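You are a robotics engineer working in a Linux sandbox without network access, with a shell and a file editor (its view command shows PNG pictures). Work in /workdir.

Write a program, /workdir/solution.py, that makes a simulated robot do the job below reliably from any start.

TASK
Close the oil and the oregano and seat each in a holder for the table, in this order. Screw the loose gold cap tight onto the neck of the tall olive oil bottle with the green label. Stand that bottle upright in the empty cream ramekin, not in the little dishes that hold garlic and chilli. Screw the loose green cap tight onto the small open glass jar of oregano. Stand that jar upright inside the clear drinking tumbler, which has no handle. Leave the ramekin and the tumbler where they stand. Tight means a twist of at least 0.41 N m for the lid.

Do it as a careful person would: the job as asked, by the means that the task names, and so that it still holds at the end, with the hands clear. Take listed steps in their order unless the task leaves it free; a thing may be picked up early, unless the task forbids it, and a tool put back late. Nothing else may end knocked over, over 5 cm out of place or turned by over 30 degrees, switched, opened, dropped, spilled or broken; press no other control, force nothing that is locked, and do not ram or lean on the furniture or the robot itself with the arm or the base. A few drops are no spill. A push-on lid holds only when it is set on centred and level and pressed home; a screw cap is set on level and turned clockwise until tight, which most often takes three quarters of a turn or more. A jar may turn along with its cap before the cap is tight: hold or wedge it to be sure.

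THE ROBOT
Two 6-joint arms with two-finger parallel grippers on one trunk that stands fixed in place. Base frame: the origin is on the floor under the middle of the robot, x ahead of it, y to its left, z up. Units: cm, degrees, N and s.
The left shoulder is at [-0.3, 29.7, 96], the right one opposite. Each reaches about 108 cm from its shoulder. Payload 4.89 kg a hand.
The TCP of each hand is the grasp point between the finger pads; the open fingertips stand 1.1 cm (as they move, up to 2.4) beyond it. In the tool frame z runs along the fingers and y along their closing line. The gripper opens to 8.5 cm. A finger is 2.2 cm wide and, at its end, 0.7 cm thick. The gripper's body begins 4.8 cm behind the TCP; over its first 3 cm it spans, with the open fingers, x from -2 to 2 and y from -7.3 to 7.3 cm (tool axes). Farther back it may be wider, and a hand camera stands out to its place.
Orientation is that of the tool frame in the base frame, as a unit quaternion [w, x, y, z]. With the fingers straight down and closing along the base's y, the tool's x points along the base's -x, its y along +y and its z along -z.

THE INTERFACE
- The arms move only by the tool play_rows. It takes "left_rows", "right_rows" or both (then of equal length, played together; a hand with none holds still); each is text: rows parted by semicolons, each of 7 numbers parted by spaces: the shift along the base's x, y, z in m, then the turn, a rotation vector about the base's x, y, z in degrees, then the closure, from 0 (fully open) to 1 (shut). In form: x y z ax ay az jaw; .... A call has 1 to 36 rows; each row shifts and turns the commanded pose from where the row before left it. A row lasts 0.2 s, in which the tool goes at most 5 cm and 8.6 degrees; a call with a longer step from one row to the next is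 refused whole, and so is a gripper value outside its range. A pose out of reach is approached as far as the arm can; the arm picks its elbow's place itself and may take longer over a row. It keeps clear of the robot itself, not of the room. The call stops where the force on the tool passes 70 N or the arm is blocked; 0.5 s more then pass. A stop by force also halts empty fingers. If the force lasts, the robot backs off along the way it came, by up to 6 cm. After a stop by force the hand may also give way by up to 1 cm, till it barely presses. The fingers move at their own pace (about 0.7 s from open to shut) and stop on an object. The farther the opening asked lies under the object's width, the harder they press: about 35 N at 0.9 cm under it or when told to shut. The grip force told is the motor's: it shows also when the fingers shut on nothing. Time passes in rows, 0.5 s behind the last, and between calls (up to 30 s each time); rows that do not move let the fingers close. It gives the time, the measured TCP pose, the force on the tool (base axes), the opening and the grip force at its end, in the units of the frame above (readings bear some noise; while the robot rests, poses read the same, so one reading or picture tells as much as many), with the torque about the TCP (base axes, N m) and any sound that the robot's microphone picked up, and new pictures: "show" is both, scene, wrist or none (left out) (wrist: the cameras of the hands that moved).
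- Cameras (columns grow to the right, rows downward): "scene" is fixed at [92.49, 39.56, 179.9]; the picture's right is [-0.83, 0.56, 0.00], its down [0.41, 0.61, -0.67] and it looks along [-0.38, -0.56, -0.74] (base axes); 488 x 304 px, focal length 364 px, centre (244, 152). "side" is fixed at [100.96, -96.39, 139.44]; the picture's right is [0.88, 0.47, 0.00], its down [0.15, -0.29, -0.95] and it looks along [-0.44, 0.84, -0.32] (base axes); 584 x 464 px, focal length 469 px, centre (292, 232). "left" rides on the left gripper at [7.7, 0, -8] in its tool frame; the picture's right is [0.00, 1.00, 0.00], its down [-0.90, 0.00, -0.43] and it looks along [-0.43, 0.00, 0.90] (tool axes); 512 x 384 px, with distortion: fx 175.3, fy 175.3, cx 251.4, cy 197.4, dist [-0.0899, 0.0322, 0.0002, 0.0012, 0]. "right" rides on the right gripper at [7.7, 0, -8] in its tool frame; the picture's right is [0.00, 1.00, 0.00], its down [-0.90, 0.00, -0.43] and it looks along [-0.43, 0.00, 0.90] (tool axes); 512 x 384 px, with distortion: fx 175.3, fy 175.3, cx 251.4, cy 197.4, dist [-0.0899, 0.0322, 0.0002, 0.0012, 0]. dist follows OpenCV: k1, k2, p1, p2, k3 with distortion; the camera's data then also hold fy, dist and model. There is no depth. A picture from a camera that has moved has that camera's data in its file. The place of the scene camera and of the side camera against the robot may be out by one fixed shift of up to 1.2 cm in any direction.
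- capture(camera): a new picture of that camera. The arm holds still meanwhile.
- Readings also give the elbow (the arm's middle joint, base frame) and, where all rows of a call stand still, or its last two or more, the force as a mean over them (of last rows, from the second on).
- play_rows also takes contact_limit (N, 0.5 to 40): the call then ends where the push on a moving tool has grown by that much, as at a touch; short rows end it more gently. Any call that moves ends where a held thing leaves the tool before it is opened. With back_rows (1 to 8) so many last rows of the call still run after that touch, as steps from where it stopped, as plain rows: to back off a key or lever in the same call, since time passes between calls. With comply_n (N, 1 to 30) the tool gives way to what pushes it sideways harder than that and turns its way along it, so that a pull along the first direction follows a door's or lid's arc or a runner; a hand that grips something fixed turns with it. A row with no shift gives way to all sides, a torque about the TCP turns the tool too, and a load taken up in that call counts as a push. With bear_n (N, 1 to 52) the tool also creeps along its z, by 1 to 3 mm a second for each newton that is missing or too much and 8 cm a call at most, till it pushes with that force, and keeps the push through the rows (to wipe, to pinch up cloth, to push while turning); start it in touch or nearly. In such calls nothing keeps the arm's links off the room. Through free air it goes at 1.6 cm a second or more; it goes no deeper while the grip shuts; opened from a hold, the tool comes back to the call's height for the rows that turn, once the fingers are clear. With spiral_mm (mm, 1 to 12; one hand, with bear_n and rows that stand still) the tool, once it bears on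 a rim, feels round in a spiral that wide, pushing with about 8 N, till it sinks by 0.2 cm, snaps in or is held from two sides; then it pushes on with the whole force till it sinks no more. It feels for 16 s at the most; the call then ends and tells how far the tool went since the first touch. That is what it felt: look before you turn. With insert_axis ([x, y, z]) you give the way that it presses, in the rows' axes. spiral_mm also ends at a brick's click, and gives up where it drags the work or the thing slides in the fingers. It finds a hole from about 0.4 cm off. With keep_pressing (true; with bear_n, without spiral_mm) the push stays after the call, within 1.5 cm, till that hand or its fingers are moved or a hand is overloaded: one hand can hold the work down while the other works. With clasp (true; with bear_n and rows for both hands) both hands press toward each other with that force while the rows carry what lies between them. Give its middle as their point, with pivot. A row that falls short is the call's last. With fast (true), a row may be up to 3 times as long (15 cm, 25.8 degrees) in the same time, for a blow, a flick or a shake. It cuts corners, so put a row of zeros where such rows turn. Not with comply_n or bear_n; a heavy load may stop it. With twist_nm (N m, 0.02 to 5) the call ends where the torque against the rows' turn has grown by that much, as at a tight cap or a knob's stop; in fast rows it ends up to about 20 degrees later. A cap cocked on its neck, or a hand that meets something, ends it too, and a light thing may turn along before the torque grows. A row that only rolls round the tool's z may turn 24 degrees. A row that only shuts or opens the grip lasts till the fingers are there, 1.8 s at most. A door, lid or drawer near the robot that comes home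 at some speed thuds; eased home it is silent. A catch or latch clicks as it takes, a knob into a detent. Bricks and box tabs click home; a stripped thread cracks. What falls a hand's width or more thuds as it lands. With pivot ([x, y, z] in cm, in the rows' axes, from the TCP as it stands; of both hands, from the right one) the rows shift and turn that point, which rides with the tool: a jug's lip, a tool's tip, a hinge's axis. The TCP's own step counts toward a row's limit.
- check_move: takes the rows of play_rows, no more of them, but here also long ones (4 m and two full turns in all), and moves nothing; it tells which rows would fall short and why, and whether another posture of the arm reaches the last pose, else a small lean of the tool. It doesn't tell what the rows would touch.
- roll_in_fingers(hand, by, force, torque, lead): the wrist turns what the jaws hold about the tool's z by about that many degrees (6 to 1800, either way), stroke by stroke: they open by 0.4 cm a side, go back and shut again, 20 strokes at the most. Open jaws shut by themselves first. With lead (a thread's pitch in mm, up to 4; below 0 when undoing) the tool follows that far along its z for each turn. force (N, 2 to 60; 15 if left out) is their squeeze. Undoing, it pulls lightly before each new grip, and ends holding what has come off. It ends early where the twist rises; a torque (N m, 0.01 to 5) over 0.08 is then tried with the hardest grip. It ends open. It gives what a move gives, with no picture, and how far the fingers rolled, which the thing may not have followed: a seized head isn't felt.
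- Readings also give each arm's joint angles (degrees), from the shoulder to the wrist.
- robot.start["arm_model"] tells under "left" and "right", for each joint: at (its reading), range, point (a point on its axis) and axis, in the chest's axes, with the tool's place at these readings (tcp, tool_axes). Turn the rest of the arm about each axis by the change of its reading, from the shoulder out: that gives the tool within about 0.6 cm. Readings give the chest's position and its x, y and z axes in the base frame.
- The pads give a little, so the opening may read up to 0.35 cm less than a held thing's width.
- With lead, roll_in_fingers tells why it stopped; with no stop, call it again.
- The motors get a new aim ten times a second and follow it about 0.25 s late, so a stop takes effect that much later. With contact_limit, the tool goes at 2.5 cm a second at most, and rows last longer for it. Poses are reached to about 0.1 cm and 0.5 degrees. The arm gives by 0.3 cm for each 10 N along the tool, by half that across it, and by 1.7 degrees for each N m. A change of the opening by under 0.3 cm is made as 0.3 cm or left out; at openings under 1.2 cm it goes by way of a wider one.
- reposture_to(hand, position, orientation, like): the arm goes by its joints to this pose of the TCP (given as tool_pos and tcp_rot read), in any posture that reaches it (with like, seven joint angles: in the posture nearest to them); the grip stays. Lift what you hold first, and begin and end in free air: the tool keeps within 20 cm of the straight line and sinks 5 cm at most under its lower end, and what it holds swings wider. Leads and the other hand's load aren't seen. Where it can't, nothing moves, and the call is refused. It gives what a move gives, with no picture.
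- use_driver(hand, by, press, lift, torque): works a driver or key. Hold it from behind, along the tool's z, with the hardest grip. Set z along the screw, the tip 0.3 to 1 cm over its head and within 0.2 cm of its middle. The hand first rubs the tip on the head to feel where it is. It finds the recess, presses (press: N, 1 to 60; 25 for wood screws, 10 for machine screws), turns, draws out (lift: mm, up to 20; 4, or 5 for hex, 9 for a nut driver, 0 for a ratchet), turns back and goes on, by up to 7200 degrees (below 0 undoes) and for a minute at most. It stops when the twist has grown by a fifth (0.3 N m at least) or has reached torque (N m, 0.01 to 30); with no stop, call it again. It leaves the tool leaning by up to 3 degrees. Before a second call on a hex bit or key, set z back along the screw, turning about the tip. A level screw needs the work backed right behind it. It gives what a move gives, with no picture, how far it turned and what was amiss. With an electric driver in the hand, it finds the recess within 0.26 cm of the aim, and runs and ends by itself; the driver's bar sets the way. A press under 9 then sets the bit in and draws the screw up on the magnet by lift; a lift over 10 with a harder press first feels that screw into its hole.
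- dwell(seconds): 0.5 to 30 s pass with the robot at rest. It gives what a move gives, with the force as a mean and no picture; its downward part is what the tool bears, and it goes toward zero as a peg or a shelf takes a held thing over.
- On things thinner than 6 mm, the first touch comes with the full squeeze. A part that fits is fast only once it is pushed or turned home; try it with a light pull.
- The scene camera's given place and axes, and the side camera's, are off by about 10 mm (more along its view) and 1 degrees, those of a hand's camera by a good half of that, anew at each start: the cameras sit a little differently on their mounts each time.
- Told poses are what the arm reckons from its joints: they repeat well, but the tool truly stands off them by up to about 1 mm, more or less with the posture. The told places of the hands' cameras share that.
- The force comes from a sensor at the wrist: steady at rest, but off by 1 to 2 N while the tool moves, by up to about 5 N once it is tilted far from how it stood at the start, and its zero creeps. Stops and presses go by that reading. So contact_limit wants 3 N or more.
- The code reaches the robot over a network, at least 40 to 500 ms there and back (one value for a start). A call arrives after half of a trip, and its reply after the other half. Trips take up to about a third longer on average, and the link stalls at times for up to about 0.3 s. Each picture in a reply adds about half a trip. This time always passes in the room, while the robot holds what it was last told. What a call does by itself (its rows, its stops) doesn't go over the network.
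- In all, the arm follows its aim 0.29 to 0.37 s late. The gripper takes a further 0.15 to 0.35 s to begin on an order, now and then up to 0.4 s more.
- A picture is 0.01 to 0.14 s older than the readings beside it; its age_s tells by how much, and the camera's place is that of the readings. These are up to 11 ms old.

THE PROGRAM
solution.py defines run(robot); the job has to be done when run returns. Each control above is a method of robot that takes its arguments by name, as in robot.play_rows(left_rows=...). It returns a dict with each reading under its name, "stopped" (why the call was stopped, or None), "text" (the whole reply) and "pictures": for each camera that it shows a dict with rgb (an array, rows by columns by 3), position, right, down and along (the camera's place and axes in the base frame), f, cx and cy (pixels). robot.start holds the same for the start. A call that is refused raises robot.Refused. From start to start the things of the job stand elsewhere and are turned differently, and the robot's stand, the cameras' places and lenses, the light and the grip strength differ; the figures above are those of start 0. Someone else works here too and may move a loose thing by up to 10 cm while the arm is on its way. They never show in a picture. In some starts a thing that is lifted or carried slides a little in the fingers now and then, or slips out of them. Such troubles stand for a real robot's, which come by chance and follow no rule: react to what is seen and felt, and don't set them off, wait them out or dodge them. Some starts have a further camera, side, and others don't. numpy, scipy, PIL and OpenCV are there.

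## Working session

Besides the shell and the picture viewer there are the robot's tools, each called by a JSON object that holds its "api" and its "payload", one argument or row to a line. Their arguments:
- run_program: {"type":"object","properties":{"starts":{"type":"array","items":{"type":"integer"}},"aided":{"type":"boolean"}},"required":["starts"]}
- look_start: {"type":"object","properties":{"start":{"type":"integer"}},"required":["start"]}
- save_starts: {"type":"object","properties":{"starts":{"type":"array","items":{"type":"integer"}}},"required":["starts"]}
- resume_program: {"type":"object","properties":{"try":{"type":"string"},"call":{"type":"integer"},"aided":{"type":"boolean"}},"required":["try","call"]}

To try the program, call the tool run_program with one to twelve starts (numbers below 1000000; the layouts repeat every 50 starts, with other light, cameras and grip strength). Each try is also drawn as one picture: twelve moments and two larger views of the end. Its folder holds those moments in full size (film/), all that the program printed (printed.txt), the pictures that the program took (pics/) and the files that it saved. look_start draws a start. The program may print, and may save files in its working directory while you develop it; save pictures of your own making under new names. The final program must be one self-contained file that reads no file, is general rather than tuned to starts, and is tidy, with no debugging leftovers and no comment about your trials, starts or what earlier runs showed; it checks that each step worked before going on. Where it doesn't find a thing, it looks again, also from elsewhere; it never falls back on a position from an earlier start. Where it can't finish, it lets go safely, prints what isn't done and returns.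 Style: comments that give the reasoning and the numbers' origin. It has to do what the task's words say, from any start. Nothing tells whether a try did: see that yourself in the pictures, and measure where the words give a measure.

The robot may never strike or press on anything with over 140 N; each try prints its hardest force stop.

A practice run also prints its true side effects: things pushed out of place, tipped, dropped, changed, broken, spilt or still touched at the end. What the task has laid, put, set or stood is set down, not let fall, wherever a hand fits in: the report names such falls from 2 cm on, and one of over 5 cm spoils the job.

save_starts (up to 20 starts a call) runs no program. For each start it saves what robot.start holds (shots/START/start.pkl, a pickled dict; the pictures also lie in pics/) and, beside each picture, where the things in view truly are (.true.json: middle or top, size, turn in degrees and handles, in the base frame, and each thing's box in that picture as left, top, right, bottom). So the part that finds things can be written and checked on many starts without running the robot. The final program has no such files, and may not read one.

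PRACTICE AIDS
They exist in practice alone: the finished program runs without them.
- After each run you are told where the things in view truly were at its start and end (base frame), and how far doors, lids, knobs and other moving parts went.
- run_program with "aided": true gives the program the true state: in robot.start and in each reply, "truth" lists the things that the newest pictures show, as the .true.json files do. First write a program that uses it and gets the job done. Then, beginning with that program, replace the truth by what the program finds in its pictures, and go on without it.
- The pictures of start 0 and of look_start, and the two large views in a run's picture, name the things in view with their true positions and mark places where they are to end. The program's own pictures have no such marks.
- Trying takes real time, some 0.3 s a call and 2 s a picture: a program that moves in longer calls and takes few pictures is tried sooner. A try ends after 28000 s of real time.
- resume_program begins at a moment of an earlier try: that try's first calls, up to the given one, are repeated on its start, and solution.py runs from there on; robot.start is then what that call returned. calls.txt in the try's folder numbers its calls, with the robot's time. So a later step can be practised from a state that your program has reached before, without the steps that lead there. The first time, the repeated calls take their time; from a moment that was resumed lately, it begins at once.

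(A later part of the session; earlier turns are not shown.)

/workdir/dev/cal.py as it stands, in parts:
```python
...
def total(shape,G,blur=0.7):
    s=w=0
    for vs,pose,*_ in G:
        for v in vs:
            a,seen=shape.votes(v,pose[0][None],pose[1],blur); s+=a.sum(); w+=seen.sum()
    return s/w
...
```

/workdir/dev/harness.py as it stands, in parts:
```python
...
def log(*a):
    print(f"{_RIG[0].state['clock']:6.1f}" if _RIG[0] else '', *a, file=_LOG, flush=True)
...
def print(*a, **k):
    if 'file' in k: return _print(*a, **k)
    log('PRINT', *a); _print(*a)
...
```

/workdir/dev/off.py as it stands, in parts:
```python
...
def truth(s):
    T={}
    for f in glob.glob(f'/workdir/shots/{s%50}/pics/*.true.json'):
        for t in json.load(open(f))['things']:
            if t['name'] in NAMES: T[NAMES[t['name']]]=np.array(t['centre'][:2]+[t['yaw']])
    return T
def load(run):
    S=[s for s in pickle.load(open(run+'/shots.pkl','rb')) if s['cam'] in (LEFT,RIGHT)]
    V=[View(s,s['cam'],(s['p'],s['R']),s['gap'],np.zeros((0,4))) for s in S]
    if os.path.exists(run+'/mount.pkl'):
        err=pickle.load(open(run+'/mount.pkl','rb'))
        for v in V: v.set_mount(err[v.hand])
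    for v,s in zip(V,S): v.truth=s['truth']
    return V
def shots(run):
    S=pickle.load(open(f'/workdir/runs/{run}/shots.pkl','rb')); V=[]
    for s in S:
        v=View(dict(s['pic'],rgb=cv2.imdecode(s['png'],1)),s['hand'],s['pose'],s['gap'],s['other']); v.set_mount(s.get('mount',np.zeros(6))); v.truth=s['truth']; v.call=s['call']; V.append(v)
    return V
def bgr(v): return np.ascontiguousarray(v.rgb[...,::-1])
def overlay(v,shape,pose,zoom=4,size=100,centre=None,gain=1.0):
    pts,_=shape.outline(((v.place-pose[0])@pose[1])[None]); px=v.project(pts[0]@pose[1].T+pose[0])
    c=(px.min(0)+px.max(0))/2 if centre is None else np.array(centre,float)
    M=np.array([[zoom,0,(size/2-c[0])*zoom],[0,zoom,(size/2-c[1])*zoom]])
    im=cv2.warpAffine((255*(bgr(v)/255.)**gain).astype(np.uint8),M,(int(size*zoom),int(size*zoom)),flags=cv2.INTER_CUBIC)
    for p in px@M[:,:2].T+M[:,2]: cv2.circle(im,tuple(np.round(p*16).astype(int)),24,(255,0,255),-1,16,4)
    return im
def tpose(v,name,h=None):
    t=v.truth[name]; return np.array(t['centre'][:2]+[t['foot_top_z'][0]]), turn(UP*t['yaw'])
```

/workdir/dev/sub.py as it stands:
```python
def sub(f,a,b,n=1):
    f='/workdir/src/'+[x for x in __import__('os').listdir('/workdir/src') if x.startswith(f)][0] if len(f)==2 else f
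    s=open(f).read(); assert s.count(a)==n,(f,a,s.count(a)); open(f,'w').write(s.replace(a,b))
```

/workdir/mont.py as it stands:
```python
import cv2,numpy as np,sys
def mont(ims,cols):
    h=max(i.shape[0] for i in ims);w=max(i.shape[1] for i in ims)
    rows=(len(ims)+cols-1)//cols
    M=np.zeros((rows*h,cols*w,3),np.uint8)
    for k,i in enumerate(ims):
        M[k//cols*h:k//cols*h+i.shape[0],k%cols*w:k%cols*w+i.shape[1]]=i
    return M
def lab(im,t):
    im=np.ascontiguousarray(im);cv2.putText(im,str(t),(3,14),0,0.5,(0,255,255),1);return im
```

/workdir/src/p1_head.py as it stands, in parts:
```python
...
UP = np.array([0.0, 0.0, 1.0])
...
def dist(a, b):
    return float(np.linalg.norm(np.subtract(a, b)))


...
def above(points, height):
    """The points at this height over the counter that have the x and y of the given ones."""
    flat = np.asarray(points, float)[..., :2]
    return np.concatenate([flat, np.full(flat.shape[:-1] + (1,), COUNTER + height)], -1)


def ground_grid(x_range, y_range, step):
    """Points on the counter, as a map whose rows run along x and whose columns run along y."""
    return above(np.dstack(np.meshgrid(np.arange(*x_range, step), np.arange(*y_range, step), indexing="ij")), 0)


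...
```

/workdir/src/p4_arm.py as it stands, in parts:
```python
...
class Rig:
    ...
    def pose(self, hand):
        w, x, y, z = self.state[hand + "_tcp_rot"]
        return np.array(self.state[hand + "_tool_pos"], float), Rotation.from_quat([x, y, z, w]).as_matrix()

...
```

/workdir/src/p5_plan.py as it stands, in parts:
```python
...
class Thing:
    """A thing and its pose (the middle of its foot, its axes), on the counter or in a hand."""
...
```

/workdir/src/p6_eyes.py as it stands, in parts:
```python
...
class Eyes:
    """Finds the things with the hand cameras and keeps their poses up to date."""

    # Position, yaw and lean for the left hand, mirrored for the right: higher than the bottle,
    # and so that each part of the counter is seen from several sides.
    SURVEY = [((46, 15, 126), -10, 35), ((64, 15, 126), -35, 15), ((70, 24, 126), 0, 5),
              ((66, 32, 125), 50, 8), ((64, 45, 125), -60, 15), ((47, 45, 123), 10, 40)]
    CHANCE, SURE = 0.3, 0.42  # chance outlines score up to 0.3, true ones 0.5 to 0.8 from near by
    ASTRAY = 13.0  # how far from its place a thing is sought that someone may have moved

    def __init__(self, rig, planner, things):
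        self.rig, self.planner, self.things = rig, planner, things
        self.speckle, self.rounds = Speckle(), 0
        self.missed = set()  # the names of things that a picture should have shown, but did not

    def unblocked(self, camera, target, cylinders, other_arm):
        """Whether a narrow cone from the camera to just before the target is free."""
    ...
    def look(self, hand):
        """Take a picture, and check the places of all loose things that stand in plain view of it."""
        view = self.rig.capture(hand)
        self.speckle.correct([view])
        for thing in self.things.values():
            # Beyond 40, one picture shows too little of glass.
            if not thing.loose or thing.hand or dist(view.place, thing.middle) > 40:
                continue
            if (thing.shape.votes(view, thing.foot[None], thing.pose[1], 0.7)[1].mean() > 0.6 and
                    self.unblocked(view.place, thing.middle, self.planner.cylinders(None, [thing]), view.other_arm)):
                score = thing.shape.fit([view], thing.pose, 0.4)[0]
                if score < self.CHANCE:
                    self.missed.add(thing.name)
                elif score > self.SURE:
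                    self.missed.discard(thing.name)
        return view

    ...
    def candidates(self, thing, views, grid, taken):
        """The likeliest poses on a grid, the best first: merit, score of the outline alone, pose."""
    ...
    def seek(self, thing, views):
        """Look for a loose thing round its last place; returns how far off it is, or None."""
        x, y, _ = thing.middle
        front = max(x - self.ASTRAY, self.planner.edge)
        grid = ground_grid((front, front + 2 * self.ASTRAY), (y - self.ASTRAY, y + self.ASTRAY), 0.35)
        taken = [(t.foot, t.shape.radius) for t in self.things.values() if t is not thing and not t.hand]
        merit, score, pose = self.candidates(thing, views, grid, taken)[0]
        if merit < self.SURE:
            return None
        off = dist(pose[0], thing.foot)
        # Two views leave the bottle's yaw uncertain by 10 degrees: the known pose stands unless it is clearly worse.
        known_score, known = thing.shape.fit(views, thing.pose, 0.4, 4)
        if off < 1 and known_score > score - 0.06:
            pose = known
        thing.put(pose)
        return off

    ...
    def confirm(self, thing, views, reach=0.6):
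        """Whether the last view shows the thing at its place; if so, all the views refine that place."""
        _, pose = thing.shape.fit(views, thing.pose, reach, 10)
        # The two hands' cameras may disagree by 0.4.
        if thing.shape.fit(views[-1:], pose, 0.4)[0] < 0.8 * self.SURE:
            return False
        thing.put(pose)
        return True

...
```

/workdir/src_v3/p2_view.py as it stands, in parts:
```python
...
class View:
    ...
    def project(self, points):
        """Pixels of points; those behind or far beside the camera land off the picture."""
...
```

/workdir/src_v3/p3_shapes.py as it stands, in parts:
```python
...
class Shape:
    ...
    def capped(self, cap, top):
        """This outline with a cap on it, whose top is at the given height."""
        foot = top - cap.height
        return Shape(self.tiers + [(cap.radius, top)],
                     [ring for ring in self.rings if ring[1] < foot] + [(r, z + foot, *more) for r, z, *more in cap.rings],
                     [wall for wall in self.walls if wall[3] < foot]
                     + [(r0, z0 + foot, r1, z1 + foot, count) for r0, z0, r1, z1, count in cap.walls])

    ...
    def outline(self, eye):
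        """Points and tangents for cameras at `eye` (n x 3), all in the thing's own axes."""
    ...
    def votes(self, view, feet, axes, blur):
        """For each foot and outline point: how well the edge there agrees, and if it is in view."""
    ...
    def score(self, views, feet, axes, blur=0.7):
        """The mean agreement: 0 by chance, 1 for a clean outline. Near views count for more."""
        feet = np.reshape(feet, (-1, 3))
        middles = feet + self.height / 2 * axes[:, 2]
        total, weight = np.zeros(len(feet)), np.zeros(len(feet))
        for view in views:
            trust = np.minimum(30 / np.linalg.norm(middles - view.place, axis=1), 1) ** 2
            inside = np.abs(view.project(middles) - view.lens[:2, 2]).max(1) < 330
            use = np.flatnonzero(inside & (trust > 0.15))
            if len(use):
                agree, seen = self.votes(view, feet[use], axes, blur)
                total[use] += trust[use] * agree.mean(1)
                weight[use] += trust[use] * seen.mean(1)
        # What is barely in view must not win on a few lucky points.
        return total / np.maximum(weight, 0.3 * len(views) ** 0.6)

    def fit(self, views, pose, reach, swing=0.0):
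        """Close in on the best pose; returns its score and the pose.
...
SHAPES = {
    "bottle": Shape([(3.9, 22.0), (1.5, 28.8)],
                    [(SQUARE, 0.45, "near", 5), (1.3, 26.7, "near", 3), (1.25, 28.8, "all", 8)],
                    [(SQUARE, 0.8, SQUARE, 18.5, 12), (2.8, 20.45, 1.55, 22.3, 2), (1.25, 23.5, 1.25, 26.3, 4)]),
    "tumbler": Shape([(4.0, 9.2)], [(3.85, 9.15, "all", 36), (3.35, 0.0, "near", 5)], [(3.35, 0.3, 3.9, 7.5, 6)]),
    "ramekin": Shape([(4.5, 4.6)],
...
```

{"api": "run_program", "payload": {
  "starts": [32,17,18,19,20,22,23,25],
  "aided": true
}}

```text
start 32: the program ran to its end; ended at 557 s after 208 calls; force stops 0; side effects: none; picture: runs/022_start32/film.png
truly, at the start (base frame, cm): olive oil bottle middle [84.0, 6.7, 105.8], turned -86.0 degrees; ramekin middle [80.8, 25.3, 93.7], turned 107.0 degrees; spice jar middle [85.6, -29.8, 96.4], turned 172.0 degrees; tumbler middle [65.1, -20.5, 96.0], turned 18.0 degrees
truly, at the end (base frame, cm): olive oil bottle middle [80.8, 25.3, 106.6], turned -106.0 degrees; ramekin middle [80.8, 25.3, 93.7], turned 107.0 degrees; spice jar middle [65.2, -20.4, 97.6], turned 152.0 degrees; tumbler middle [65.1, -20.5, 96.0], turned 18.0 degrees; lid middle [65.2, -20.4, 102.0], turned 68.0 degrees; lid middle [80.8, 25.3, 120.4], turned -36.0 degrees
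truly, parts that move: back left burner knob turns from 0 (shut) to 165 (open) degrees: 0 at the start, 0 to 0 on the way, 0 at the end; top drawer slides from 0 (shut) to 575 (open) mm: 0 at the start, 0 to 0 on the way, 0 at the end; second drawer slides from 0 (shut) to 575 (open) mm: 0 at the start, 0 to 0 on the way, 0 at the end; front left burner knob turns from 0 (shut) to 165 (open) degrees: 0 at the start, 0 to 0 on the way, 0 at the end; kitchen scale tare button slides from 0 (shut) to 2 (open) mm: -0 at the start, -0 to -0 on the way, -0 at the end
Both are closed and stand in their holders.

start 17: the program ran to its end; ended at 565 s after 219 calls; force stops 0; side effects: none; picture: runs/022_start17/film.png
truly, at the start (base frame, cm): olive oil bottle middle [59.8, -2.9, 105.8], turned 174.0 degrees; ramekin middle [64.6, 44.0, 93.7], turned 172.0 degrees; spice jar middle [80.9, -17.9, 96.4], turned 110.0 degrees; tumbler middle [60.8, -37.0, 96.0], turned -39.0 degrees
truly, at the end (base frame, cm): olive oil bottle middle [64.6, 44.0, 106.6], turned -169.0 degrees; ramekin middle [64.6, 44.0, 93.7], turned 172.0 degrees; spice jar middle [60.6, -37.2, 97.6], turned 93.0 degrees; tumbler middle [60.8, -37.0, 96.0], turned -39.0 degrees; lid middle [64.6, 44.0, 120.3], turned 87.0 degrees; lid middle [60.6, -37.2, 102.0], turned 87.0 degrees
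truly, parts that move: kitchen scale tare button slides from 0 (shut) to 2 (open) mm: -0 at the start, -0 to -0 on the way, -0 at the end; back left burner knob turns from 0 (shut) to 165 (open) degrees: 0 at the start, 0 to 0 on the way, 0 at the end; top drawer slides from 0 (shut) to 575 (open) mm: 0 at the start, 0 to 0 on the way, 0 at the end; second drawer slides from 0 (shut) to 575 (open) mm: 0 at the start, 0 to 0 on the way, 0 at the end; front left burner knob turns from 0 (shut) to 165 (open) degrees: 0 at the start, 0 to 0 on the way, 0 at the end
Both are closed and stand in their holders.

start 18: the program ran to its end; ended at 552 s after 197 calls; force stops 0; side effects: none; picture: runs/022_start18/film.png
truly, at the start (base frame, cm): olive oil bottle middle [65.9, 21.4, 105.8], turned 26.0 degrees; ramekin middle [66.6, 43.4, 93.7], turned -63.0 degrees; spice jar middle [79.4, -12.5, 96.4], turned 89.0 degrees; tumbler middle [70.4, -25.4, 96.0], turned 125.0 degrees
truly, at the end (base frame, cm): olive oil bottle middle [66.5, 43.3, 106.6], turned 12.0 degrees; ramekin middle [66.5, 43.3, 93.7], turned -63.0 degrees; spice jar middle [70.4, -25.3, 97.6], turned 72.0 degrees; tumbler middle [70.4, -25.4, 96.0], turned 125.0 degrees; lid middle [66.5, 43.3, 120.3], turned 110.0 degrees; lid middle [70.4, -25.3, 102.0], turned 102.0 degrees
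truly, parts that move: back left burner knob turns from 0 (shut) to 165 (open) degrees: 0 at the start, 0 to 0 on the way, 0 at the end; top drawer slides from 0 (shut) to 575 (open) mm: 0 at the start, 0 to 0 on the way, 0 at the end; second drawer slides from 0 (shut) to 575 (open) mm: 0 at the start, 0 to 0 on the way, 0 at the end
Both are closed and stand in their holders.

start 19: the program ran to its end; ended at 582 s after 207 calls; force stops 0; side effects: none; picture: runs/022_start19/film.png
truly, at the start (base frame, cm): olive oil bottle middle [75.6, 11.0, 105.8], turned 173.0 degrees; ramekin middle [77.5, 21.3, 93.7], turned 161.0 degrees; spice jar middle [73.9, -14.9, 96.4], turned 127.0 degrees; tumbler middle [82.4, -29.0, 96.0], turned 54.0 degrees
truly, at the end (base frame, cm): olive oil bottle middle [77.2, 21.5, 106.6], turned 175.0 degrees; ramekin middle [77.3, 21.6, 93.7], turned 161.0 degrees; spice jar middle [82.3, -29.0, 97.6], turned 125.0 degrees; tumbler middle [82.4, -29.0, 96.0], turned 54.0 degrees; lid middle [77.2, 21.5, 120.3], turned 7.0 degrees; lid middle [82.3, -29.0, 102.0], turned 115.0 degrees
truly, parts that move: back left burner knob turns from 0 (shut) to 165 (open) degrees: 0 at the start, 0 to 0 on the way, 0 at the end; top drawer slides from 0 (shut) to 575 (open) mm: 0 at the start, 0 to 0 on the way, 0 at the end; second drawer slides from 0 (shut) to 575 (open) mm: 0 at the start, 0 to 0 on the way, 0 at the end
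Both are closed and stand in their holders.

start 20: the program ran to its end; ended at 551 s after 205 calls; force stops 0; side effects: none; picture: runs/022_start20/film.png
truly, at the start (base frame, cm): olive oil bottle middle [77.0, 2.2, 105.8], turned -8.0 degrees; ramekin middle [67.3, 35.7, 93.7], turned 95.0 degrees; spice jar middle [63.6, -8.5, 96.4], turned -87.0 degrees; tumbler middle [68.9, -31.9, 96.0], turned -19.0 degrees
truly, at the end (base frame, cm): olive oil bottle middle [67.4, 35.7, 106.6], turned 2.0 degrees; ramekin middle [67.3, 35.7, 93.7], turned 95.0 degrees; spice jar middle [68.8, -31.8, 97.6], turned -108.0 degrees; tumbler middle [68.9, -31.9, 96.0], turned -19.0 degrees; lid middle [67.4, 35.7, 120.3], turned 19.0 degrees; lid middle [68.8, -31.8, 102.0], turned -143.0 degrees
truly, parts that move: back left burner knob turns from 0 (shut) to 165 (open) degrees: 0 at the start, 0 to 0 on the way, 0 at the end; top drawer slides from 0 (shut) to 575 (open) mm: 0 at the start, 0 to 0 on the way, 0 at the end; second drawer slides from 0 (shut) to 575 (open) mm: 0 at the start, 0 to 0 on the way, 0 at the end; front left burner knob turns from 0 (shut) to 165 (open) degrees: 0 at the start, 0 to 0 on the way, 0 at the end
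Both are closed and stand in their holders.

start 22: the program ran to its end; ended at 599 s after 203 calls; force stops 0; side effects: none; picture: runs/022_start22/film.png
truly, at the start (base frame, cm): olive oil bottle middle [79.3, 29.6, 105.8], turned 5.0 degrees; ramekin middle [67.8, 26.7, 93.7], turned 68.0 degrees; spice jar middle [78.8, -9.0, 96.4], turned -49.0 degrees; tumbler middle [67.6, -16.4, 96.0], turned 82.0 degrees
truly, at the end (base frame, cm): olive oil bottle middle [67.7, 26.7, 106.6], turned -5.0 degrees; ramekin middle [67.7, 26.7, 93.7], turned 69.0 degrees; spice jar middle [67.5, -16.3, 97.6], turned -62.0 degrees; tumbler middle [67.6, -16.4, 96.0], turned 82.0 degrees; lid middle [67.7, 26.7, 120.3], turned 13.0 degrees; lid middle [67.5, -16.3, 102.0], turned 108.0 degrees
truly, parts that move: back left burner knob turns from 0 (shut) to 165 (open) degrees: 0 at the start, 0 to 0 on the way, 0 at the end; kitchen scale tare button slides from 0 (shut) to 2 (open) mm: -0 at the start, -0 to -0 on the way, -0 at the end; top drawer slides from 0 (shut) to 575 (open) mm: 0 at the start, 0 to 0 on the way, 0 at the end; second drawer slides from 0 (shut) to 575 (open) mm: 0 at the start, 0 to 0 on the way, 0 at the end
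Both are closed and stand in their holders.

start 23: the program ran to its end; ended at 561 s after 202 calls; force stops 0; side effects: none; picture: runs/022_start23/film.png
truly, at the start (base frame, cm): olive oil bottle middle [74.5, 1.8, 105.8], turned -98.0 degrees; ramekin middle [78.7, 15.3, 93.7], turned -116.0 degrees; spice jar middle [65.6, -1.1, 96.4], turned 131.0 degrees; tumbler middle [79.3, -39.4, 96.0], turned -76.0 degrees
truly, at the end (base frame, cm): olive oil bottle middle [78.7, 15.4, 106.6], turned -100.0 degrees; ramekin middle [78.7, 15.3, 93.7], turned -116.0 degrees; spice jar middle [79.0, -39.7, 97.6], turned 109.0 degrees; tumbler middle [79.3, -39.4, 96.0], turned -76.0 degrees; lid middle [78.7, 15.3, 120.3], turned 95.0 degrees; lid middle [79.0, -39.7, 102.0], turned 113.0 degrees
truly, parts that move: back left burner knob turns from 0 (shut) to 165 (open) degrees: 0 at the start, 0 to 0 on the way, 0 at the end; top drawer slides from 0 (shut) to 575 (open) mm: 0 at the start, 0 to 0 on the way, 0 at the end; second drawer slides from 0 (shut) to 575 (open) mm: 0 at the start, 0 to 0 on the way, 0 at the end
Both are closed and stand in their holders.

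start 25: the program ran to its end; ended at 752 s after 302 calls; force stops 0; side effects: none; picture: runs/022_start25/film.png
truly, at the start (base frame, cm): olive oil bottle middle [76.1, 4.6, 105.8], turned 56.0 degrees; ramekin middle [64.8, 20.3, 93.7], turned -17.0 degrees; spice jar middle [83.3, -11.9, 96.4], turned 124.0 degrees; tumbler middle [77.6, -38.8, 96.0], turned -43.0 degrees
truly, at the end (base frame, cm): olive oil bottle middle [64.8, 20.3, 106.6], turned 80.0 degrees; ramekin middle [64.8, 20.3, 93.7], turned -17.0 degrees; spice jar middle [77.6, -38.8, 97.6], turned 111.0 degrees; tumbler middle [77.6, -38.8, 96.0], turned -43.0 degrees; lid middle [64.8, 20.3, 120.3], turned 20.0 degrees; lid middle [77.6, -38.8, 102.0], turned 39.0 degrees
truly, parts that move: back left burner knob turns from 0 (shut) to 165 (open) degrees: 0 at the start, 0 to 0 on the way, 0 at the end; top drawer slides from 0 (shut) to 575 (open) mm: 0 at the start, 0 to 0 on the way, 0 at the end; second drawer slides from 0 (shut) to 575 (open) mm: 0 at the start, 0 to 0 on the way, 0 at the end
Trouble in screwing the green cap onto the jar: the jar is not where it was seen.
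Both are closed and stand in their holders.
```

```bash
cd /workdir; cat > dev/sum.sh <<'EOF'
#!/bin/bash
for r in /workdir/runs/$1_start*; do echo "== $(basename $r) $(grep -o 'cpu.*' $r/log.txt)"; grep -E "missed|!! moved|PRINT T|rolled [TF]|False|left the tool|> lay|Traceback|passed its limit" $r/log.txt | cut -c1-170; done
EOF
chmod +x dev/sum.sh; dev/sum.sh 022; cat v/plan_all.txt | cut -c1-200
```

```text
== 022_start17 cpu 64 calls 219 pics 48
  75.3 > lay bottle (call 39)
 271.3     rolled True 281.0
 481.1     rolled True 286.0
== 022_start18 cpu 64 calls 197 pics 43
 249.8     rolled True 303.0
 471.4     rolled True 296.0
== 022_start19 cpu 46 calls 207 pics 45
 252.3     rolled True 306.0
 499.6     rolled True 230.0
== 022_start20 cpu 55 calls 205 pics 45
 246.2     rolled True 277.0
 470.2     rolled True 304.0
== 022_start22 cpu 68 calls 203 pics 43
 265.2     rolled True 265.0
 508.8     rolled True 277.0
== 022_start23 cpu 47 calls 202 pics 45
 102.6     missed {'jar'} [16] err [0.01 0.   0.  ] tilt 0.0/0
 247.3     rolled True 297.0
 475.6     rolled True 306.0
== 022_start25 cpu 73 calls 302 pics 84
 198.3     caught False
 263.5     rolled True 254.0
 380.7     missed {'jar'} [32] err [ 0.03 -0.08  0.  ] tilt 0.0/0
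 422.4     confirm jar [36] score 0.29 False [ 83.35 -11.98  91.4 ] err [ 0.05 -0.08  0.  ] tilt 0.0/0  
 441.9 PRINT Trouble in screwing the green cap onto the jar: the jar is not where it was seen.
 441.9 > lay green cap (call 170)
 497.7     missed {'jar'} [56] err [-14.98  -6.77   0.  ] tilt 0.0/0
 570.5     confirm jar [69] score 0.31 False [ 83.39 -11.97  91.4 ] err [ 0.09 -0.07  0.  ] tilt 0.0/0  
 575.6     missed {'jar'} [71] err [ 0.09 -0.07  0.  ] tilt 0.0/0
 659.3     rolled True 285.0
== 022_start32 cpu 68 calls 208 pics 48
 238.0     rolled True 239.0
 478.3     rolled True 286.0
0 [bottle [77.  6.]>[ 75. -22.]] (wait [ 58. -27.]) [bottle [ 75. -22.]>[68. 24.]] (wait [ 69. -21.]) OK    calls 123 pics 43 t 310 cpu 24;
2 [bottle [69. 10.]>[ 72. -36.]] (wait [ 88. -27.]) [bottle [ 72. -35.]>[78. 12.]] (wait [ 75. -15.]) OK    calls 124 pics 43 t 314 cpu 46;
4 [bottle [71.  2.]>[ 71. -28.]] (wait [ 81. -28.]) [bottle [ 71. -28.]>[70. 14.]] (wait [ 78. -21.]) OK    calls 120 pics 43 t 304 cpu 106;
6 [bottle [67. 13.]>[ 71. -28.]] (wait [ 81. -25.]) [bottle [ 71. -28.]>[79. 29.]] (wait [ 71. -10.]) OK    calls 124 pics 43 t 319 cpu 125;
8 [bottle [76. 12.]>[ 76. -31.]] (wait [ 65. -34.]) [bottle [ 76. -31.]>[82. 29.]] (wait [ 81. -16.]) OK    calls 124 pics 43 t 315 cpu 49;
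10 [bottle [70.  8.]>[66. -2.]] (wait [76. -1.]) [bottle [66. -2.]>[78. 24.]] (wait [ 67. -10.]) OK    calls 125 pics 43 t 315 cpu 17;
12 [bottle [77.  2.]>[ 73. -16.]] (wait [ 73. -26.]) [bottle [ 73. -16.]>[75. 29.]] [jar [87.  0.]>[84. -8.]] (wait [ 70. -15.]) OK    calls 135 pics 46 t 334 cpu 51;
17 [bottle [60. -3.]>[ 63. -20.]] (wait [ 73. -23.]) [bottle [ 63. -21.]>[65. 29.]] (wait [ 58. -19.]) OK    calls 123 pics 43 t 301 cpu 67;
22 [bottle [79. 30.]>[ 76. -28.]] (wait [ 65. -31.]) [bottle [ 76. -28.]>[80. 26.]] (wait [ 80. -18.]) OK    calls 123 pics 43 t 306 cpu 67;
26 [bottle [72.  3.]>[68. -7.]] (wait [78. -9.]) [bottle [68. -7.]>[71. 29.]] (wait [ 65. -15.]) OK    calls 125 pics 43 t 311 cpu 19;
32 [bottle [84.  7.]>[ 74. -32.]] (wait [ 63. -36.]) [bottle [ 74. -32.]>[68. 26.]] [jar [ 86. -30.]>[ 83. -25.]] (wait [ 69. -30.]) OK    calls 131 pics 46 t 323 cpu 48;
37 [bottle [83. 15.]>[ 70. -16.]] (wait [ 80. -21.]) [bottle [ 70. -16.]>[68. 22.]] (wait [70. -5.]) OK    calls 123 pics 43 t 303 cpu 25;
1 [bottle [73. -1.]>[ 74. -18.]] (wait [ 58. -25.]) [bottle [ 74. -17.]>[63. 12.]] (wait [ 67. -10.]) OK    calls 124 pics 43 t 309 cpu 17;
3 [bottle [76.  1.]>[ 74. -19.]] (wait [ 83. -24.]) [bottle [ 74. -19.]>[77. 29.]] [jar [82.  9.]>[77.  4.]] (wait [ 70. -10.]) OK    calls 135 pics 46 t 324 cpu 32;
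5 [bottle [76. -7.]>[ 71. -13.]] (wait [ 58. -19.]) [bottle [ 71. -13.]>[69. 12.]] (wait [75. -8.]) OK    calls 124 pics 43 t 305 cpu 89;
7 [bottle [72. 23.]>[ 74. -19.]] (wait [ 63. -27.]) [bottle [ 74. -19.]>[70. 22.]] [jar [79. 12.]>[74.  8.]] (wait [ 70. -10.]) OK    calls 134 pics 46 t 325 cpu 31;
9 [bottle [78.  4.]>[ 72. -14.]] (wait [ 60. -21.]) [bottle [ 72. -15.]>[77. 29.]] (wait [65. -5.]) OK    calls 120 pics 43 t 299 cpu 118;
11 [bottle [79. 31.]>[ 71. -14.]] (wait [ 63. -24.]) [bottle [ 71. -14.]>[76. 29.]] [jar [83. -2.]>[80. -2.]] (wait [ 69. -10.]) OK    calls 134 pics 46 t 324 cpu 33;
14 [bottle [64. 14.]>[ 68. -20.]] (wait [ 63. -30.]) [bottle [ 68. -21.]>[71. 23.]] (wait [ 66. -21.]) OK    calls 125 pics 43 t 315 cpu 46;
21 [bottle [87. 16.]>[ 73. -16.]] (wait [ 73. -26.]) [bottle [ 73. -16.]>[73. 20.]] (wait [ 74. -11.]) OK    calls 124 pics 43 t 306 cpu 41;
24 [bottle [76. -6.]>[ 75. -25.]] (wait [ 85. -26.]) [bottle [ 75. -25.]>[88. 24.]] [jar [ 95. -25.]>[ 84. -25.]] (wait [ 70. -31.]) OK    calls 135 pics 46 t 332 cpu 79;
30 [bottle [76.  6.]>[ 74. -32.]] (wait [ 63. -36.]) [bottle [ 74. -33.]>[68.  6.]] [jar [ 93. -20.]>[ 83. -13.]] (wait [ 81. -22.]) OK    calls 137 pics 46 t 347 cpu 58;
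35 [bottle [60. 16.]>[ 72. -16.]] (wait [ 60. -22.]) [bottle [ 72. -16.]>[66. 18.]] (wait [ 65. -10.]) OK    calls 123 pics 43 t 300 cpu 30;
39 [bottle [80. 14.]>[ 75. -20.]] (wait [ 82. -37.]) [bottle [ 75. -20.]>[81. 26.]] (wait [ 85. -13.]) OK    calls 125 pics 43 t 319 cpu 42;
```

```bash
cd /workdir; awk '$1>370 && $1<640' runs/022_start25/log.txt | cut -c1-190; cat > dev/t14.py <<'EOF'
exec(open('/workdir/dev/off.py').read())
V=shots(sys.argv[1]); n=sys.argv[2]; ks=[int(k) for k in sys.argv[3].split(',')]; sh=SHAPES[n]
ims=[]
for k in ks:
    v=V[k]; pose=tpose(v,n); a,seen=sh.votes(v,pose[0][None],pose[1],0.7)
    print(k,v.hand,v.pose[0],round(dist(v.place,pose[0]+4*UP)),round(seen.mean(),2),round(sh.fit([v],pose,0.4)[0],2))
    o=overlay(v,sh,pose,3,130); c=v.project(pose[0]+UP*sh.height/2)
    raw=cv2.warpAffine(bgr(v),np.array([[3,0,(65-c[0])*3],[0,3,(65-c[1])*3]],float),(390,390),flags=cv2.INTER_CUBIC)
    ims.append(np.vstack([raw,o]))
cv2.imwrite('/workdir/v/a.png',np.hstack(ims))
EOF
python3 dev/t14.py 022_start25 jar 35,36,37,38
```

```text
 375.1     candidates jar [30, 31] 0.61 0.61 [ 83.3 -12. ] | 0.34 0.34 [94.9 -6.2] err [ 0.02 -0.09  0.  ] tilt 0.0/0
 375.1 > take green cap [ 83.33 -11.98 101.4 ] (call 135)
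 380.7     missed {'jar'} [32] err [ 0.03 -0.08  0.  ] tilt 0.0/0
 384.5     candidates green cap [32, 33] 0.89 0.89 [ 70.1 -10.1] | -0.10 0.30 [ 81.7 -13.1] err [ 0.05 -0.11  0.  ] tilt 0.0/0
 387.6     confirm green cap [34] score 0.91 True [ 70.03 -10.1   91.4 ] err [ 0.03 -0.1   0.  ] tilt 0.0/0  
 401.3     shut_on green cap  [ 70.02 -10.08  91.4 ] err [ 0.02 -0.08  0.  ] tilt 0.0/0 gap 3.92 
 410.6     carry green cap  [ 69.36 -18.95  92.29] err [ 0.06 -0.05 -0.01] tilt 0.4/1 gap 3.92 F [-0.2, 0.9, -0.5] T [-0.1, 0.0, 0.04]
 412.5     lower green cap 0.011333210890640544 [ 69.35 -18.92  91.41] err [ 0.05 -0.02  0.01] tilt 0.4/1 gap 3.92 F [-0.1, 0.4, 1.3] T [-0.06, 0.0, 0.05]
 412.5 > take jar (call 151)
 419.8     confirm jar [35] score 0.54 True [ 83.35 -11.98  91.4 ] err [ 0.05 -0.08  0.  ] tilt 0.0/0  
 422.4     confirm jar [36] score 0.29 False [ 83.35 -11.98  91.4 ] err [ 0.05 -0.08  0.  ] tilt 0.0/0  
 427.6     candidates jar [37, 38] 0.53 0.53 [ 74.5 -21.7] | 0.45 0.45 [ 83.2 -12. ] err [-8.79 -9.85  0.  ] tilt 0.0/0
 435.4     candidates jar [39, 40, 41] 0.58 0.58 [ 68.3 -18.7] | 0.50 0.50 [ 77.5 -20.8] err [-14.98  -6.77   0.  ] tilt 0.0/0
 441.9     candidates jar [42, 43] 0.33 0.33 [ 67.7 -19. ] | 0.28 0.28 [ 83.2 -11.8] err [-15.61  -7.06   0.  ] tilt 0.0/0
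 441.9 PRINT Trouble in screwing the green cap onto the jar: the jar is not where it was seen.
 441.9 > let_go (call 170)
 441.9 > lay green cap (call 170)
 444.0   call 171 play_rows STOP stopped in row 3 (right hand): the force on the tool changed by as much as was asked; the commanded pose now l
 444.0 > release green cap (call 171)
 457.1 > survey (call 175)
 490.3     candidates tumbler survey 0.72 0.72 [ 77.8 -38.8] | 0.33 0.33 [ 69.4 -61. ] err [ 0.22 -0.04  0.  ] tilt 0.0/0
 490.3     candidates green cap survey 0.81 0.81 [ 69.3 -19. ] | 0.12 0.31 [91.  21.5] err [-0.01 -0.1   0.  ] tilt 0.0/0
 490.3     candidates jar survey 0.41 0.41 [ 83.5 -12. ] | 0.29 0.29 [ 61.8 -55.8] err [ 0.15 -0.08  0.  ] tilt 0.0/0
 497.7     missed {'jar'} [56] err [-14.98  -6.77   0.  ] tilt 0.0/0
 501.4     candidates jar [56, 57] 0.37 0.37 [ 82.9 -12.7] | 0.29 0.29 [ 61.  -30.9] err [-0.44 -0.79  0.  ] tilt 0.0/0
 513.5     candidates jar [58, 59, 60] 0.50 0.50 [ 83.4 -11.9] | 0.17 0.17 [ 61.9 -23.5] err [ 0.11 -0.05  0.  ] tilt 0.0/0
 521.0     candidates jar [61, 62] 0.66 0.66 [ 83.4 -12.1] | 0.29 0.29 [95.1 -7.5] err [ 0.06 -0.16  0.  ] tilt 0.0/0
 532.8     candidates jar [63, 64] 0.62 0.62 [ 83.4 -12. ] | 0.30 0.30 [94.8 -6.4] err [ 0.1  -0.06  0.  ] tilt 0.0/0
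 532.8 > take green cap [ 83.39 -11.97 101.4 ] (call 215)
 542.1     candidates green cap [65, 66] 0.89 0.89 [ 69.3 -18.9] | -0.03 0.37 [ 82.1 -13.1] err [ 0.03 -0.05  0.  ] tilt 0.0/0
 545.2     confirm green cap [67] score 0.91 True [ 69.33 -18.98  91.4 ] err [ 0.03 -0.08  0.  ] tilt 0.0/0  
 554.0     shut_on green cap  [ 69.34 -19.    91.4 ] err [ 0.04 -0.1   0.  ] tilt 0.0/0 gap 3.89 
 559.5     carry green cap  [ 68.46 -18.97  92.35] err [ 0.06 -0.06  0.95] tilt 0.2/0 gap 3.89 F [0.8, -0.9, 2.6] T [-0.08, 0.03, 0.04]
 560.9     lower green cap 0.948999083623633 [ 68.44 -18.96  92.35] err [ 0.05 -0.05  0.95] tilt 0.4/0 gap 3.89 F [1.2, 0.3, 1.4] T [-0.03, 0.1, 0.07]
 560.9 > take jar (call 228)
 567.7     confirm jar [68] score 0.49 True [ 83.39 -11.97  91.4 ] err [ 0.09 -0.07  0.  ] tilt 0.0/0  
 570.5     confirm jar [69] score 0.31 False [ 83.39 -11.97  91.4 ] err [ 0.09 -0.07  0.  ] tilt 0.0/0  
 575.6     missed {'jar'} [71] err [ 0.09 -0.07  0.  ] tilt 0.0/0
 575.6     candidates jar [70, 71] 0.39 0.39 [ 83.3 -12. ] | 0.33 0.33 [ 75.2 -25.1] err [ 0.02 -0.1   0.  ] tilt 0.0/0
 582.6     candidates jar [72, 73, 74] 0.51 0.51 [ 83.5 -11.9] | 0.47 0.47 [ 73.8 -24. ] err [ 0.19 -0.04  0.  ] tilt 0.0/0
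 585.5     confirm jar [75] score 0.34 True [ 83.49 -11.93  91.4 ] err [ 0.19 -0.03  0.  ] tilt 0.0/0  
 597.5     shut_on jar  [ 83.49 -11.92  91.4 ] err [ 0.19 -0.02  0.  ] tilt 0.0/0 gap 4.14 
 597.5 > seat green cap jar (call 250)
 604.1     carry green cap  [ 83.51 -11.97 103.27] err [ 0.11 -0.07  0.07] tilt 0.1/0 gap 3.85 F [0.6, 1.2, 0.0] T [-0.2, 0.11, 0.01]
 607.4     lower green cap 0.0016384930015505006 [ 83.49 -11.95 100.3 ] err [ 0.09 -0.05  0.  ] tilt 0.1/0 gap 3.89 F [0.5, 0.7, 1.3] T [-0.13, 0.11, 0.02]
 609.1        side force [-0.4, -1.9, -0.7]
 610.8        side force [1.3, 3.2, -1.1]
 612.7        side force [0.6, 1.7, 0.2]
 612.7     caught True
 612.7     insert green cap  [ 83.48 -11.99 100.32] err [ 0.08 -0.09  0.02] tilt 0.2/0 gap 3.89 F [0.6, 1.7, 0.2] T [-0.16, 0.1, 0.03]
 614.8 > tighten green cap jar (call 257)
 629.2 > roll green cap 720 (call 262)
35 left [ 68.4   -5.11 105.89] 28 1.0 0.54
36 left [74.27 -9.47 98.39] 20 1.0 0.3
37 left [ 67.86  -6.44 105.91] 28 1.0 0.48
38 left [ 67.18  -9.14 105.84] 28 1.0 0.42
```

View /workdir/v/a.png

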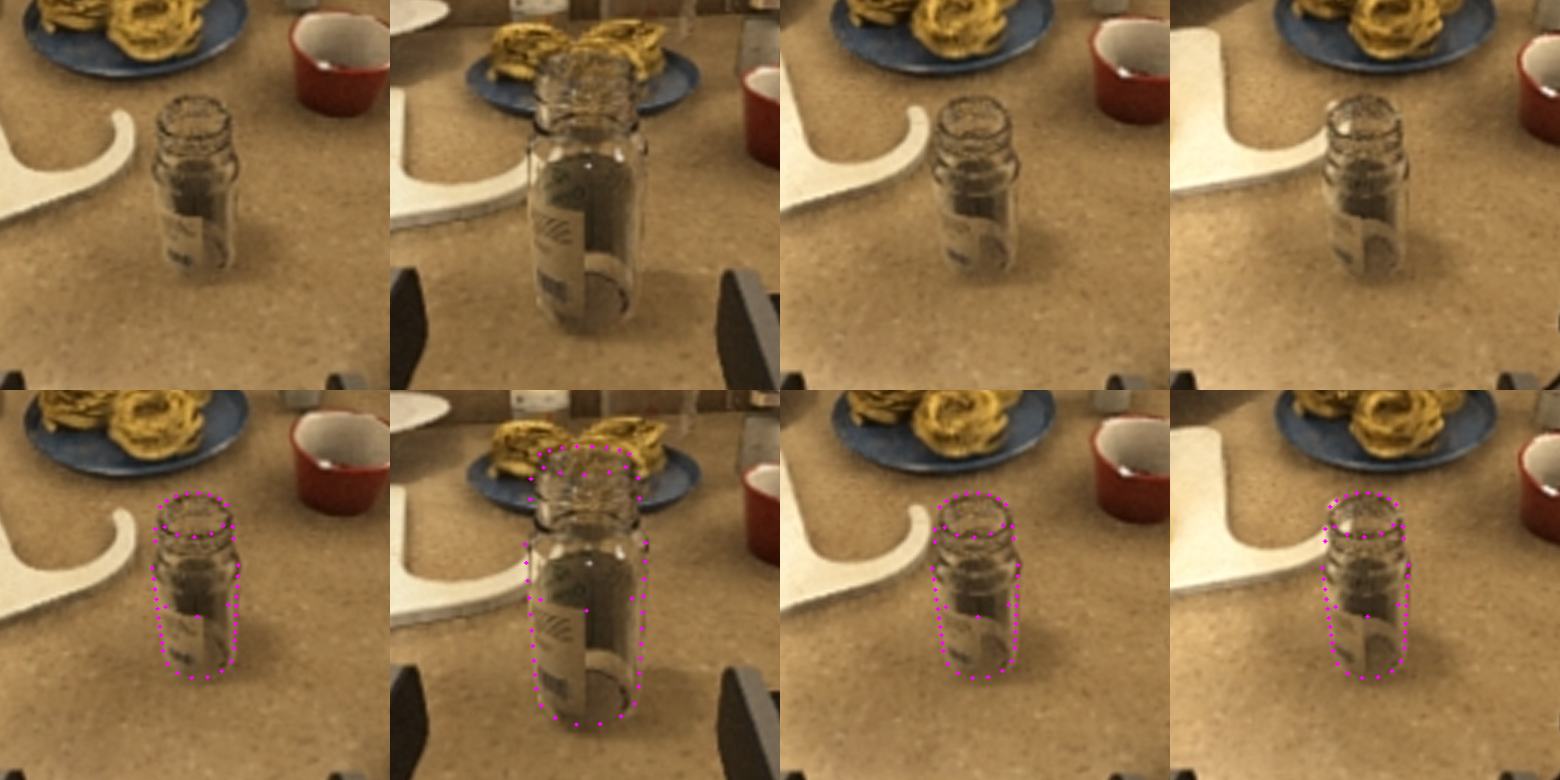

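```bash
cd /workdir; cat > dev/t15.py <<'EOF'
exec(open('/workdir/dev/off.py').read())
V=shots('022_start25'); sh=SHAPES['jar']; ims=[]
for k,xy in ((37,(74.5,-21.7)),(38,(74.5,-21.7)),(39,(68.3,-18.7)),(40,(68.3,-18.7))):
    v=V[k]; pose=(above(xy,0),np.eye(3)); a,seen=sh.votes(v,pose[0][None],pose[1],0.7); print(k,seen.mean(),sh.score([v],*pose))
    im=bgr(v).copy(); im[v.clear==0]=im[v.clear==0]*0.6+[90,0,0]; pts,_=sh.outline(((v.place-pose[0])@pose[1])[None])
    for p in v.project(pts[0]+pose[0]): cv2.circle(im,tuple(int(x) for x in p),1,(255,0,255),-1)
    ims.append(im)
cv2.imwrite('/workdir/v/a.png',np.vstack([np.hstack(ims[:2]),np.hstack(ims[2:])]))
EOF
python3 dev/t15.py
```

```text
37 0.26817256 [0.38]
38 0.18236244 [0.41]
39 0.2112984 [0.4]
40 0.22518258 [0.42]
```

View /workdir/v/a.png

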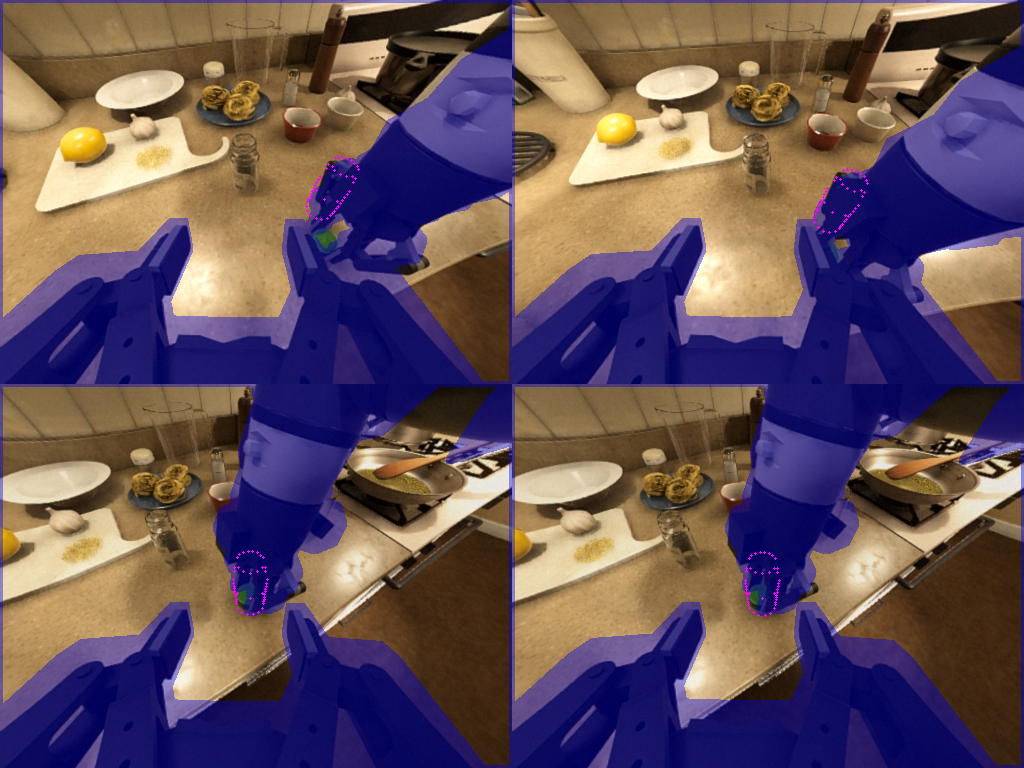

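```bash
cd /workdir; python3 - <<'EOF'
exec(open('/workdir/dev/sub.py').read())
sub('p3', '''                total[use] += trust[use] * agree.mean(1)
                weight[use] += trust[use] * seen.mean(1)
        # What is barely in view must not win on a few lucky points.
''', '''                # A sliver of an outline fits any straight edge: views count in full from half of it on.
                share = trust[use] * np.clip(4 * seen.mean(1) - 1, 0, 1)
                total[use] += share * agree.mean(1)
                weight[use] += share * seen.mean(1)
        # What only a far view shows must not win on a few lucky points.
''')
sub('p6', '''        merit, score, pose = self.candidates(thing, views, grid, taken)[0]
        if merit < self.SURE:
            return None
        off = dist(pose[0], thing.foot)
''', '''        found = [entry for entry in self.candidates(thing, views, grid, taken) if entry[0] >= self.SURE]
        if not found:
            return None
        # A fair match at the known place goes before a better one elsewhere.
        _, score, pose = min(found, key=lambda entry: dist(entry[2][0], thing.foot) > 1 or entry[0] < found[0][0] - 0.15)
        off = dist(pose[0], thing.foot)
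''')
sub('p6', '''    CHANCE, SURE = 0.3, 0.42  # chance outlines score up to 0.3, true ones 0.5 to 0.8 from near by
''', '''    # From near by, true outlines score 0.5 to 0.8, and glass before clutter 0.3; an empty place scores 0.1.
    GONE, SURE = 0.25, 0.42
''')
sub('p6', 'score < self.CHANCE', 'score < self.GONE')
sub('p6', '[0] < 0.8 * self.SURE:', '[0] < self.GONE:')
EOF
cat > dev/t16.py <<'EOF'
exec(open('/workdir/dev/off.py').read())
import re
if len(sys.argv)>2: exec(open(sys.argv[2]).read())
out=[]
for r in (sorted(glob.glob('/workdir/runs/019_start*'))+sorted(glob.glob('/workdir/runs/022_start*')))[int(sys.argv[1])::2]:
    V=shots(r.split('/')[-1]); E=Eyes(None,None,None)
    for line in open(r+'/log.txt'):
        m=re.search(r'(candidates|confirm) (jar|tumbler|bottle|ramekin) (\[[\d, ]*\])',line)
        if not m: continue
        kind,n,ks=m[1],m[2],eval(m[3]); views=[V[k] for k in ks]
        if n not in views[-1].truth or views[-1].truth[n]['tilt']>3: continue
        T=views[-1].truth; pose=tpose(views[-1],n); th=Thing(n,None)
        cap={'jar':'green cap','bottle':'gold cap'}.get(n)
        if cap in T and dist(T[cap]['centre'][:2],T[n]['centre'][:2])<1: th.shape=th.shape.capped(SHAPES[cap],th.mouth+.35)
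        if kind=='confirm':
            out.append((r[-11:],kind,n,ks,th.shape.fit(views,pose,0.4)[0],th.shape.votes(views[0],pose[0][None],pose[1],.7)[1].mean()))
        elif n=='jar':
            x,y,_=pose[0]; grid=ground_grid((max(x-13,55),x+13),(y-13,y+13),0.35)
            taken=[(np.array(t['centre']),SHAPES[k].radius) for k,t in T.items() if k in('bottle','tumbler','ramekin') and k!=n]
            f=E.candidates(th,views,grid,taken)
            out.append((r[-11:],kind,n,ks,max([m for m,s,p in f if dist(p[0],pose[0])<1]+[0]),max([m for m,s,p in f if dist(p[0],pose[0])>=1]+[0])))
pickle.dump(out,open(f'/workdir/v/t16_{sys.argv[1]}.pkl','wb'))
EOF
cat > dev/t16b.py <<'EOF'
import pickle,numpy as np
R=pickle.load(open('/workdir/v/t16_0.pkl','rb'))+pickle.load(open('/workdir/v/t16_1.pkl','rb'))
for n in ('bottle','tumbler','jar'):
    a=np.array([r[4:] for r in R if r[1]=='confirm' and r[2]==n]); print('confirm',n,len(a),'score',np.percentile(a[:,0],[0,3,10,50]).round(2),'seen',np.percentile(a[:,1],[0,3,10,50]).round(2))
a=np.array([r[4:] for r in R if r[1]=='candidates']); print(len(a),'true',np.percentile(a[:,0],[0,3,10,50]).round(2),'false',np.percentile(a[:,1],[50,90,97,100]).round(2))
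for r in R:
    if r[1]=='candidates' and (r[4]<0.45 or r[5]>0.38): print(r[0],r[3],round(r[4],2),round(r[5],2))
EOF
time (python3 dev/t16.py 0 & python3 dev/t16.py 1; wait); python3 dev/t16b.py
```

```text
confirm bottle 77 score [0.54 0.59 0.62 0.7 ] seen [0.59 0.67 0.74 1.  ]
confirm tumbler 17 score [0.61 0.62 0.66 0.72] seen [1. 1. 1. 1.]
confirm jar 78 score [0.3  0.35 0.4  0.58] seen [0.64 0.85 1.   1.  ]
81 true [0.   0.   0.   0.61] false [0.28 0.38 0.45 0.47]
019_start32 [63, 64] 0 0.29
019_start32 [65, 66, 67] 0 0.45
019_start32 [68, 69] 0.41 0.44
019_start32 [70, 71] 0.29 0.47
019_start32 [72, 73, 74] 0.3 0.29
019_start32 [75, 76] 0 0.37
019_start32 [77, 78] 0 0.0
019_start32 [79, 80, 81] 0 0.04
019_start32 [82, 83] 0 0.0
019_start32 [96, 97] 0 0.36
019_start32 [98, 99, 100] 0 0.46
019_start32 [101, 102] 0.43 0.44
022_start25 [37, 38] 0.45 0.38
022_start25 [39, 40, 41] 0.39 0.41
022_start25 [42, 43] 0.28 0.25
022_start25 [56, 57] 0 0.3
022_start25 [70, 71] 0.39 0.28
019_start30 [12, 13] 0 0.24
019_start30 [14, 15, 16] 0.14 0.13
019_start30 [17, 18] 0 0.26
019_start30 [42, 43] 0 0.12
019_start30 [44, 45, 46] 0.22 0.19
019_start30 [47, 48] 0 0.29
022_start18 [28, 29] 0.68 0.42
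real	0m23.876s
user	0m37.096s
sys	0m2.576s
```

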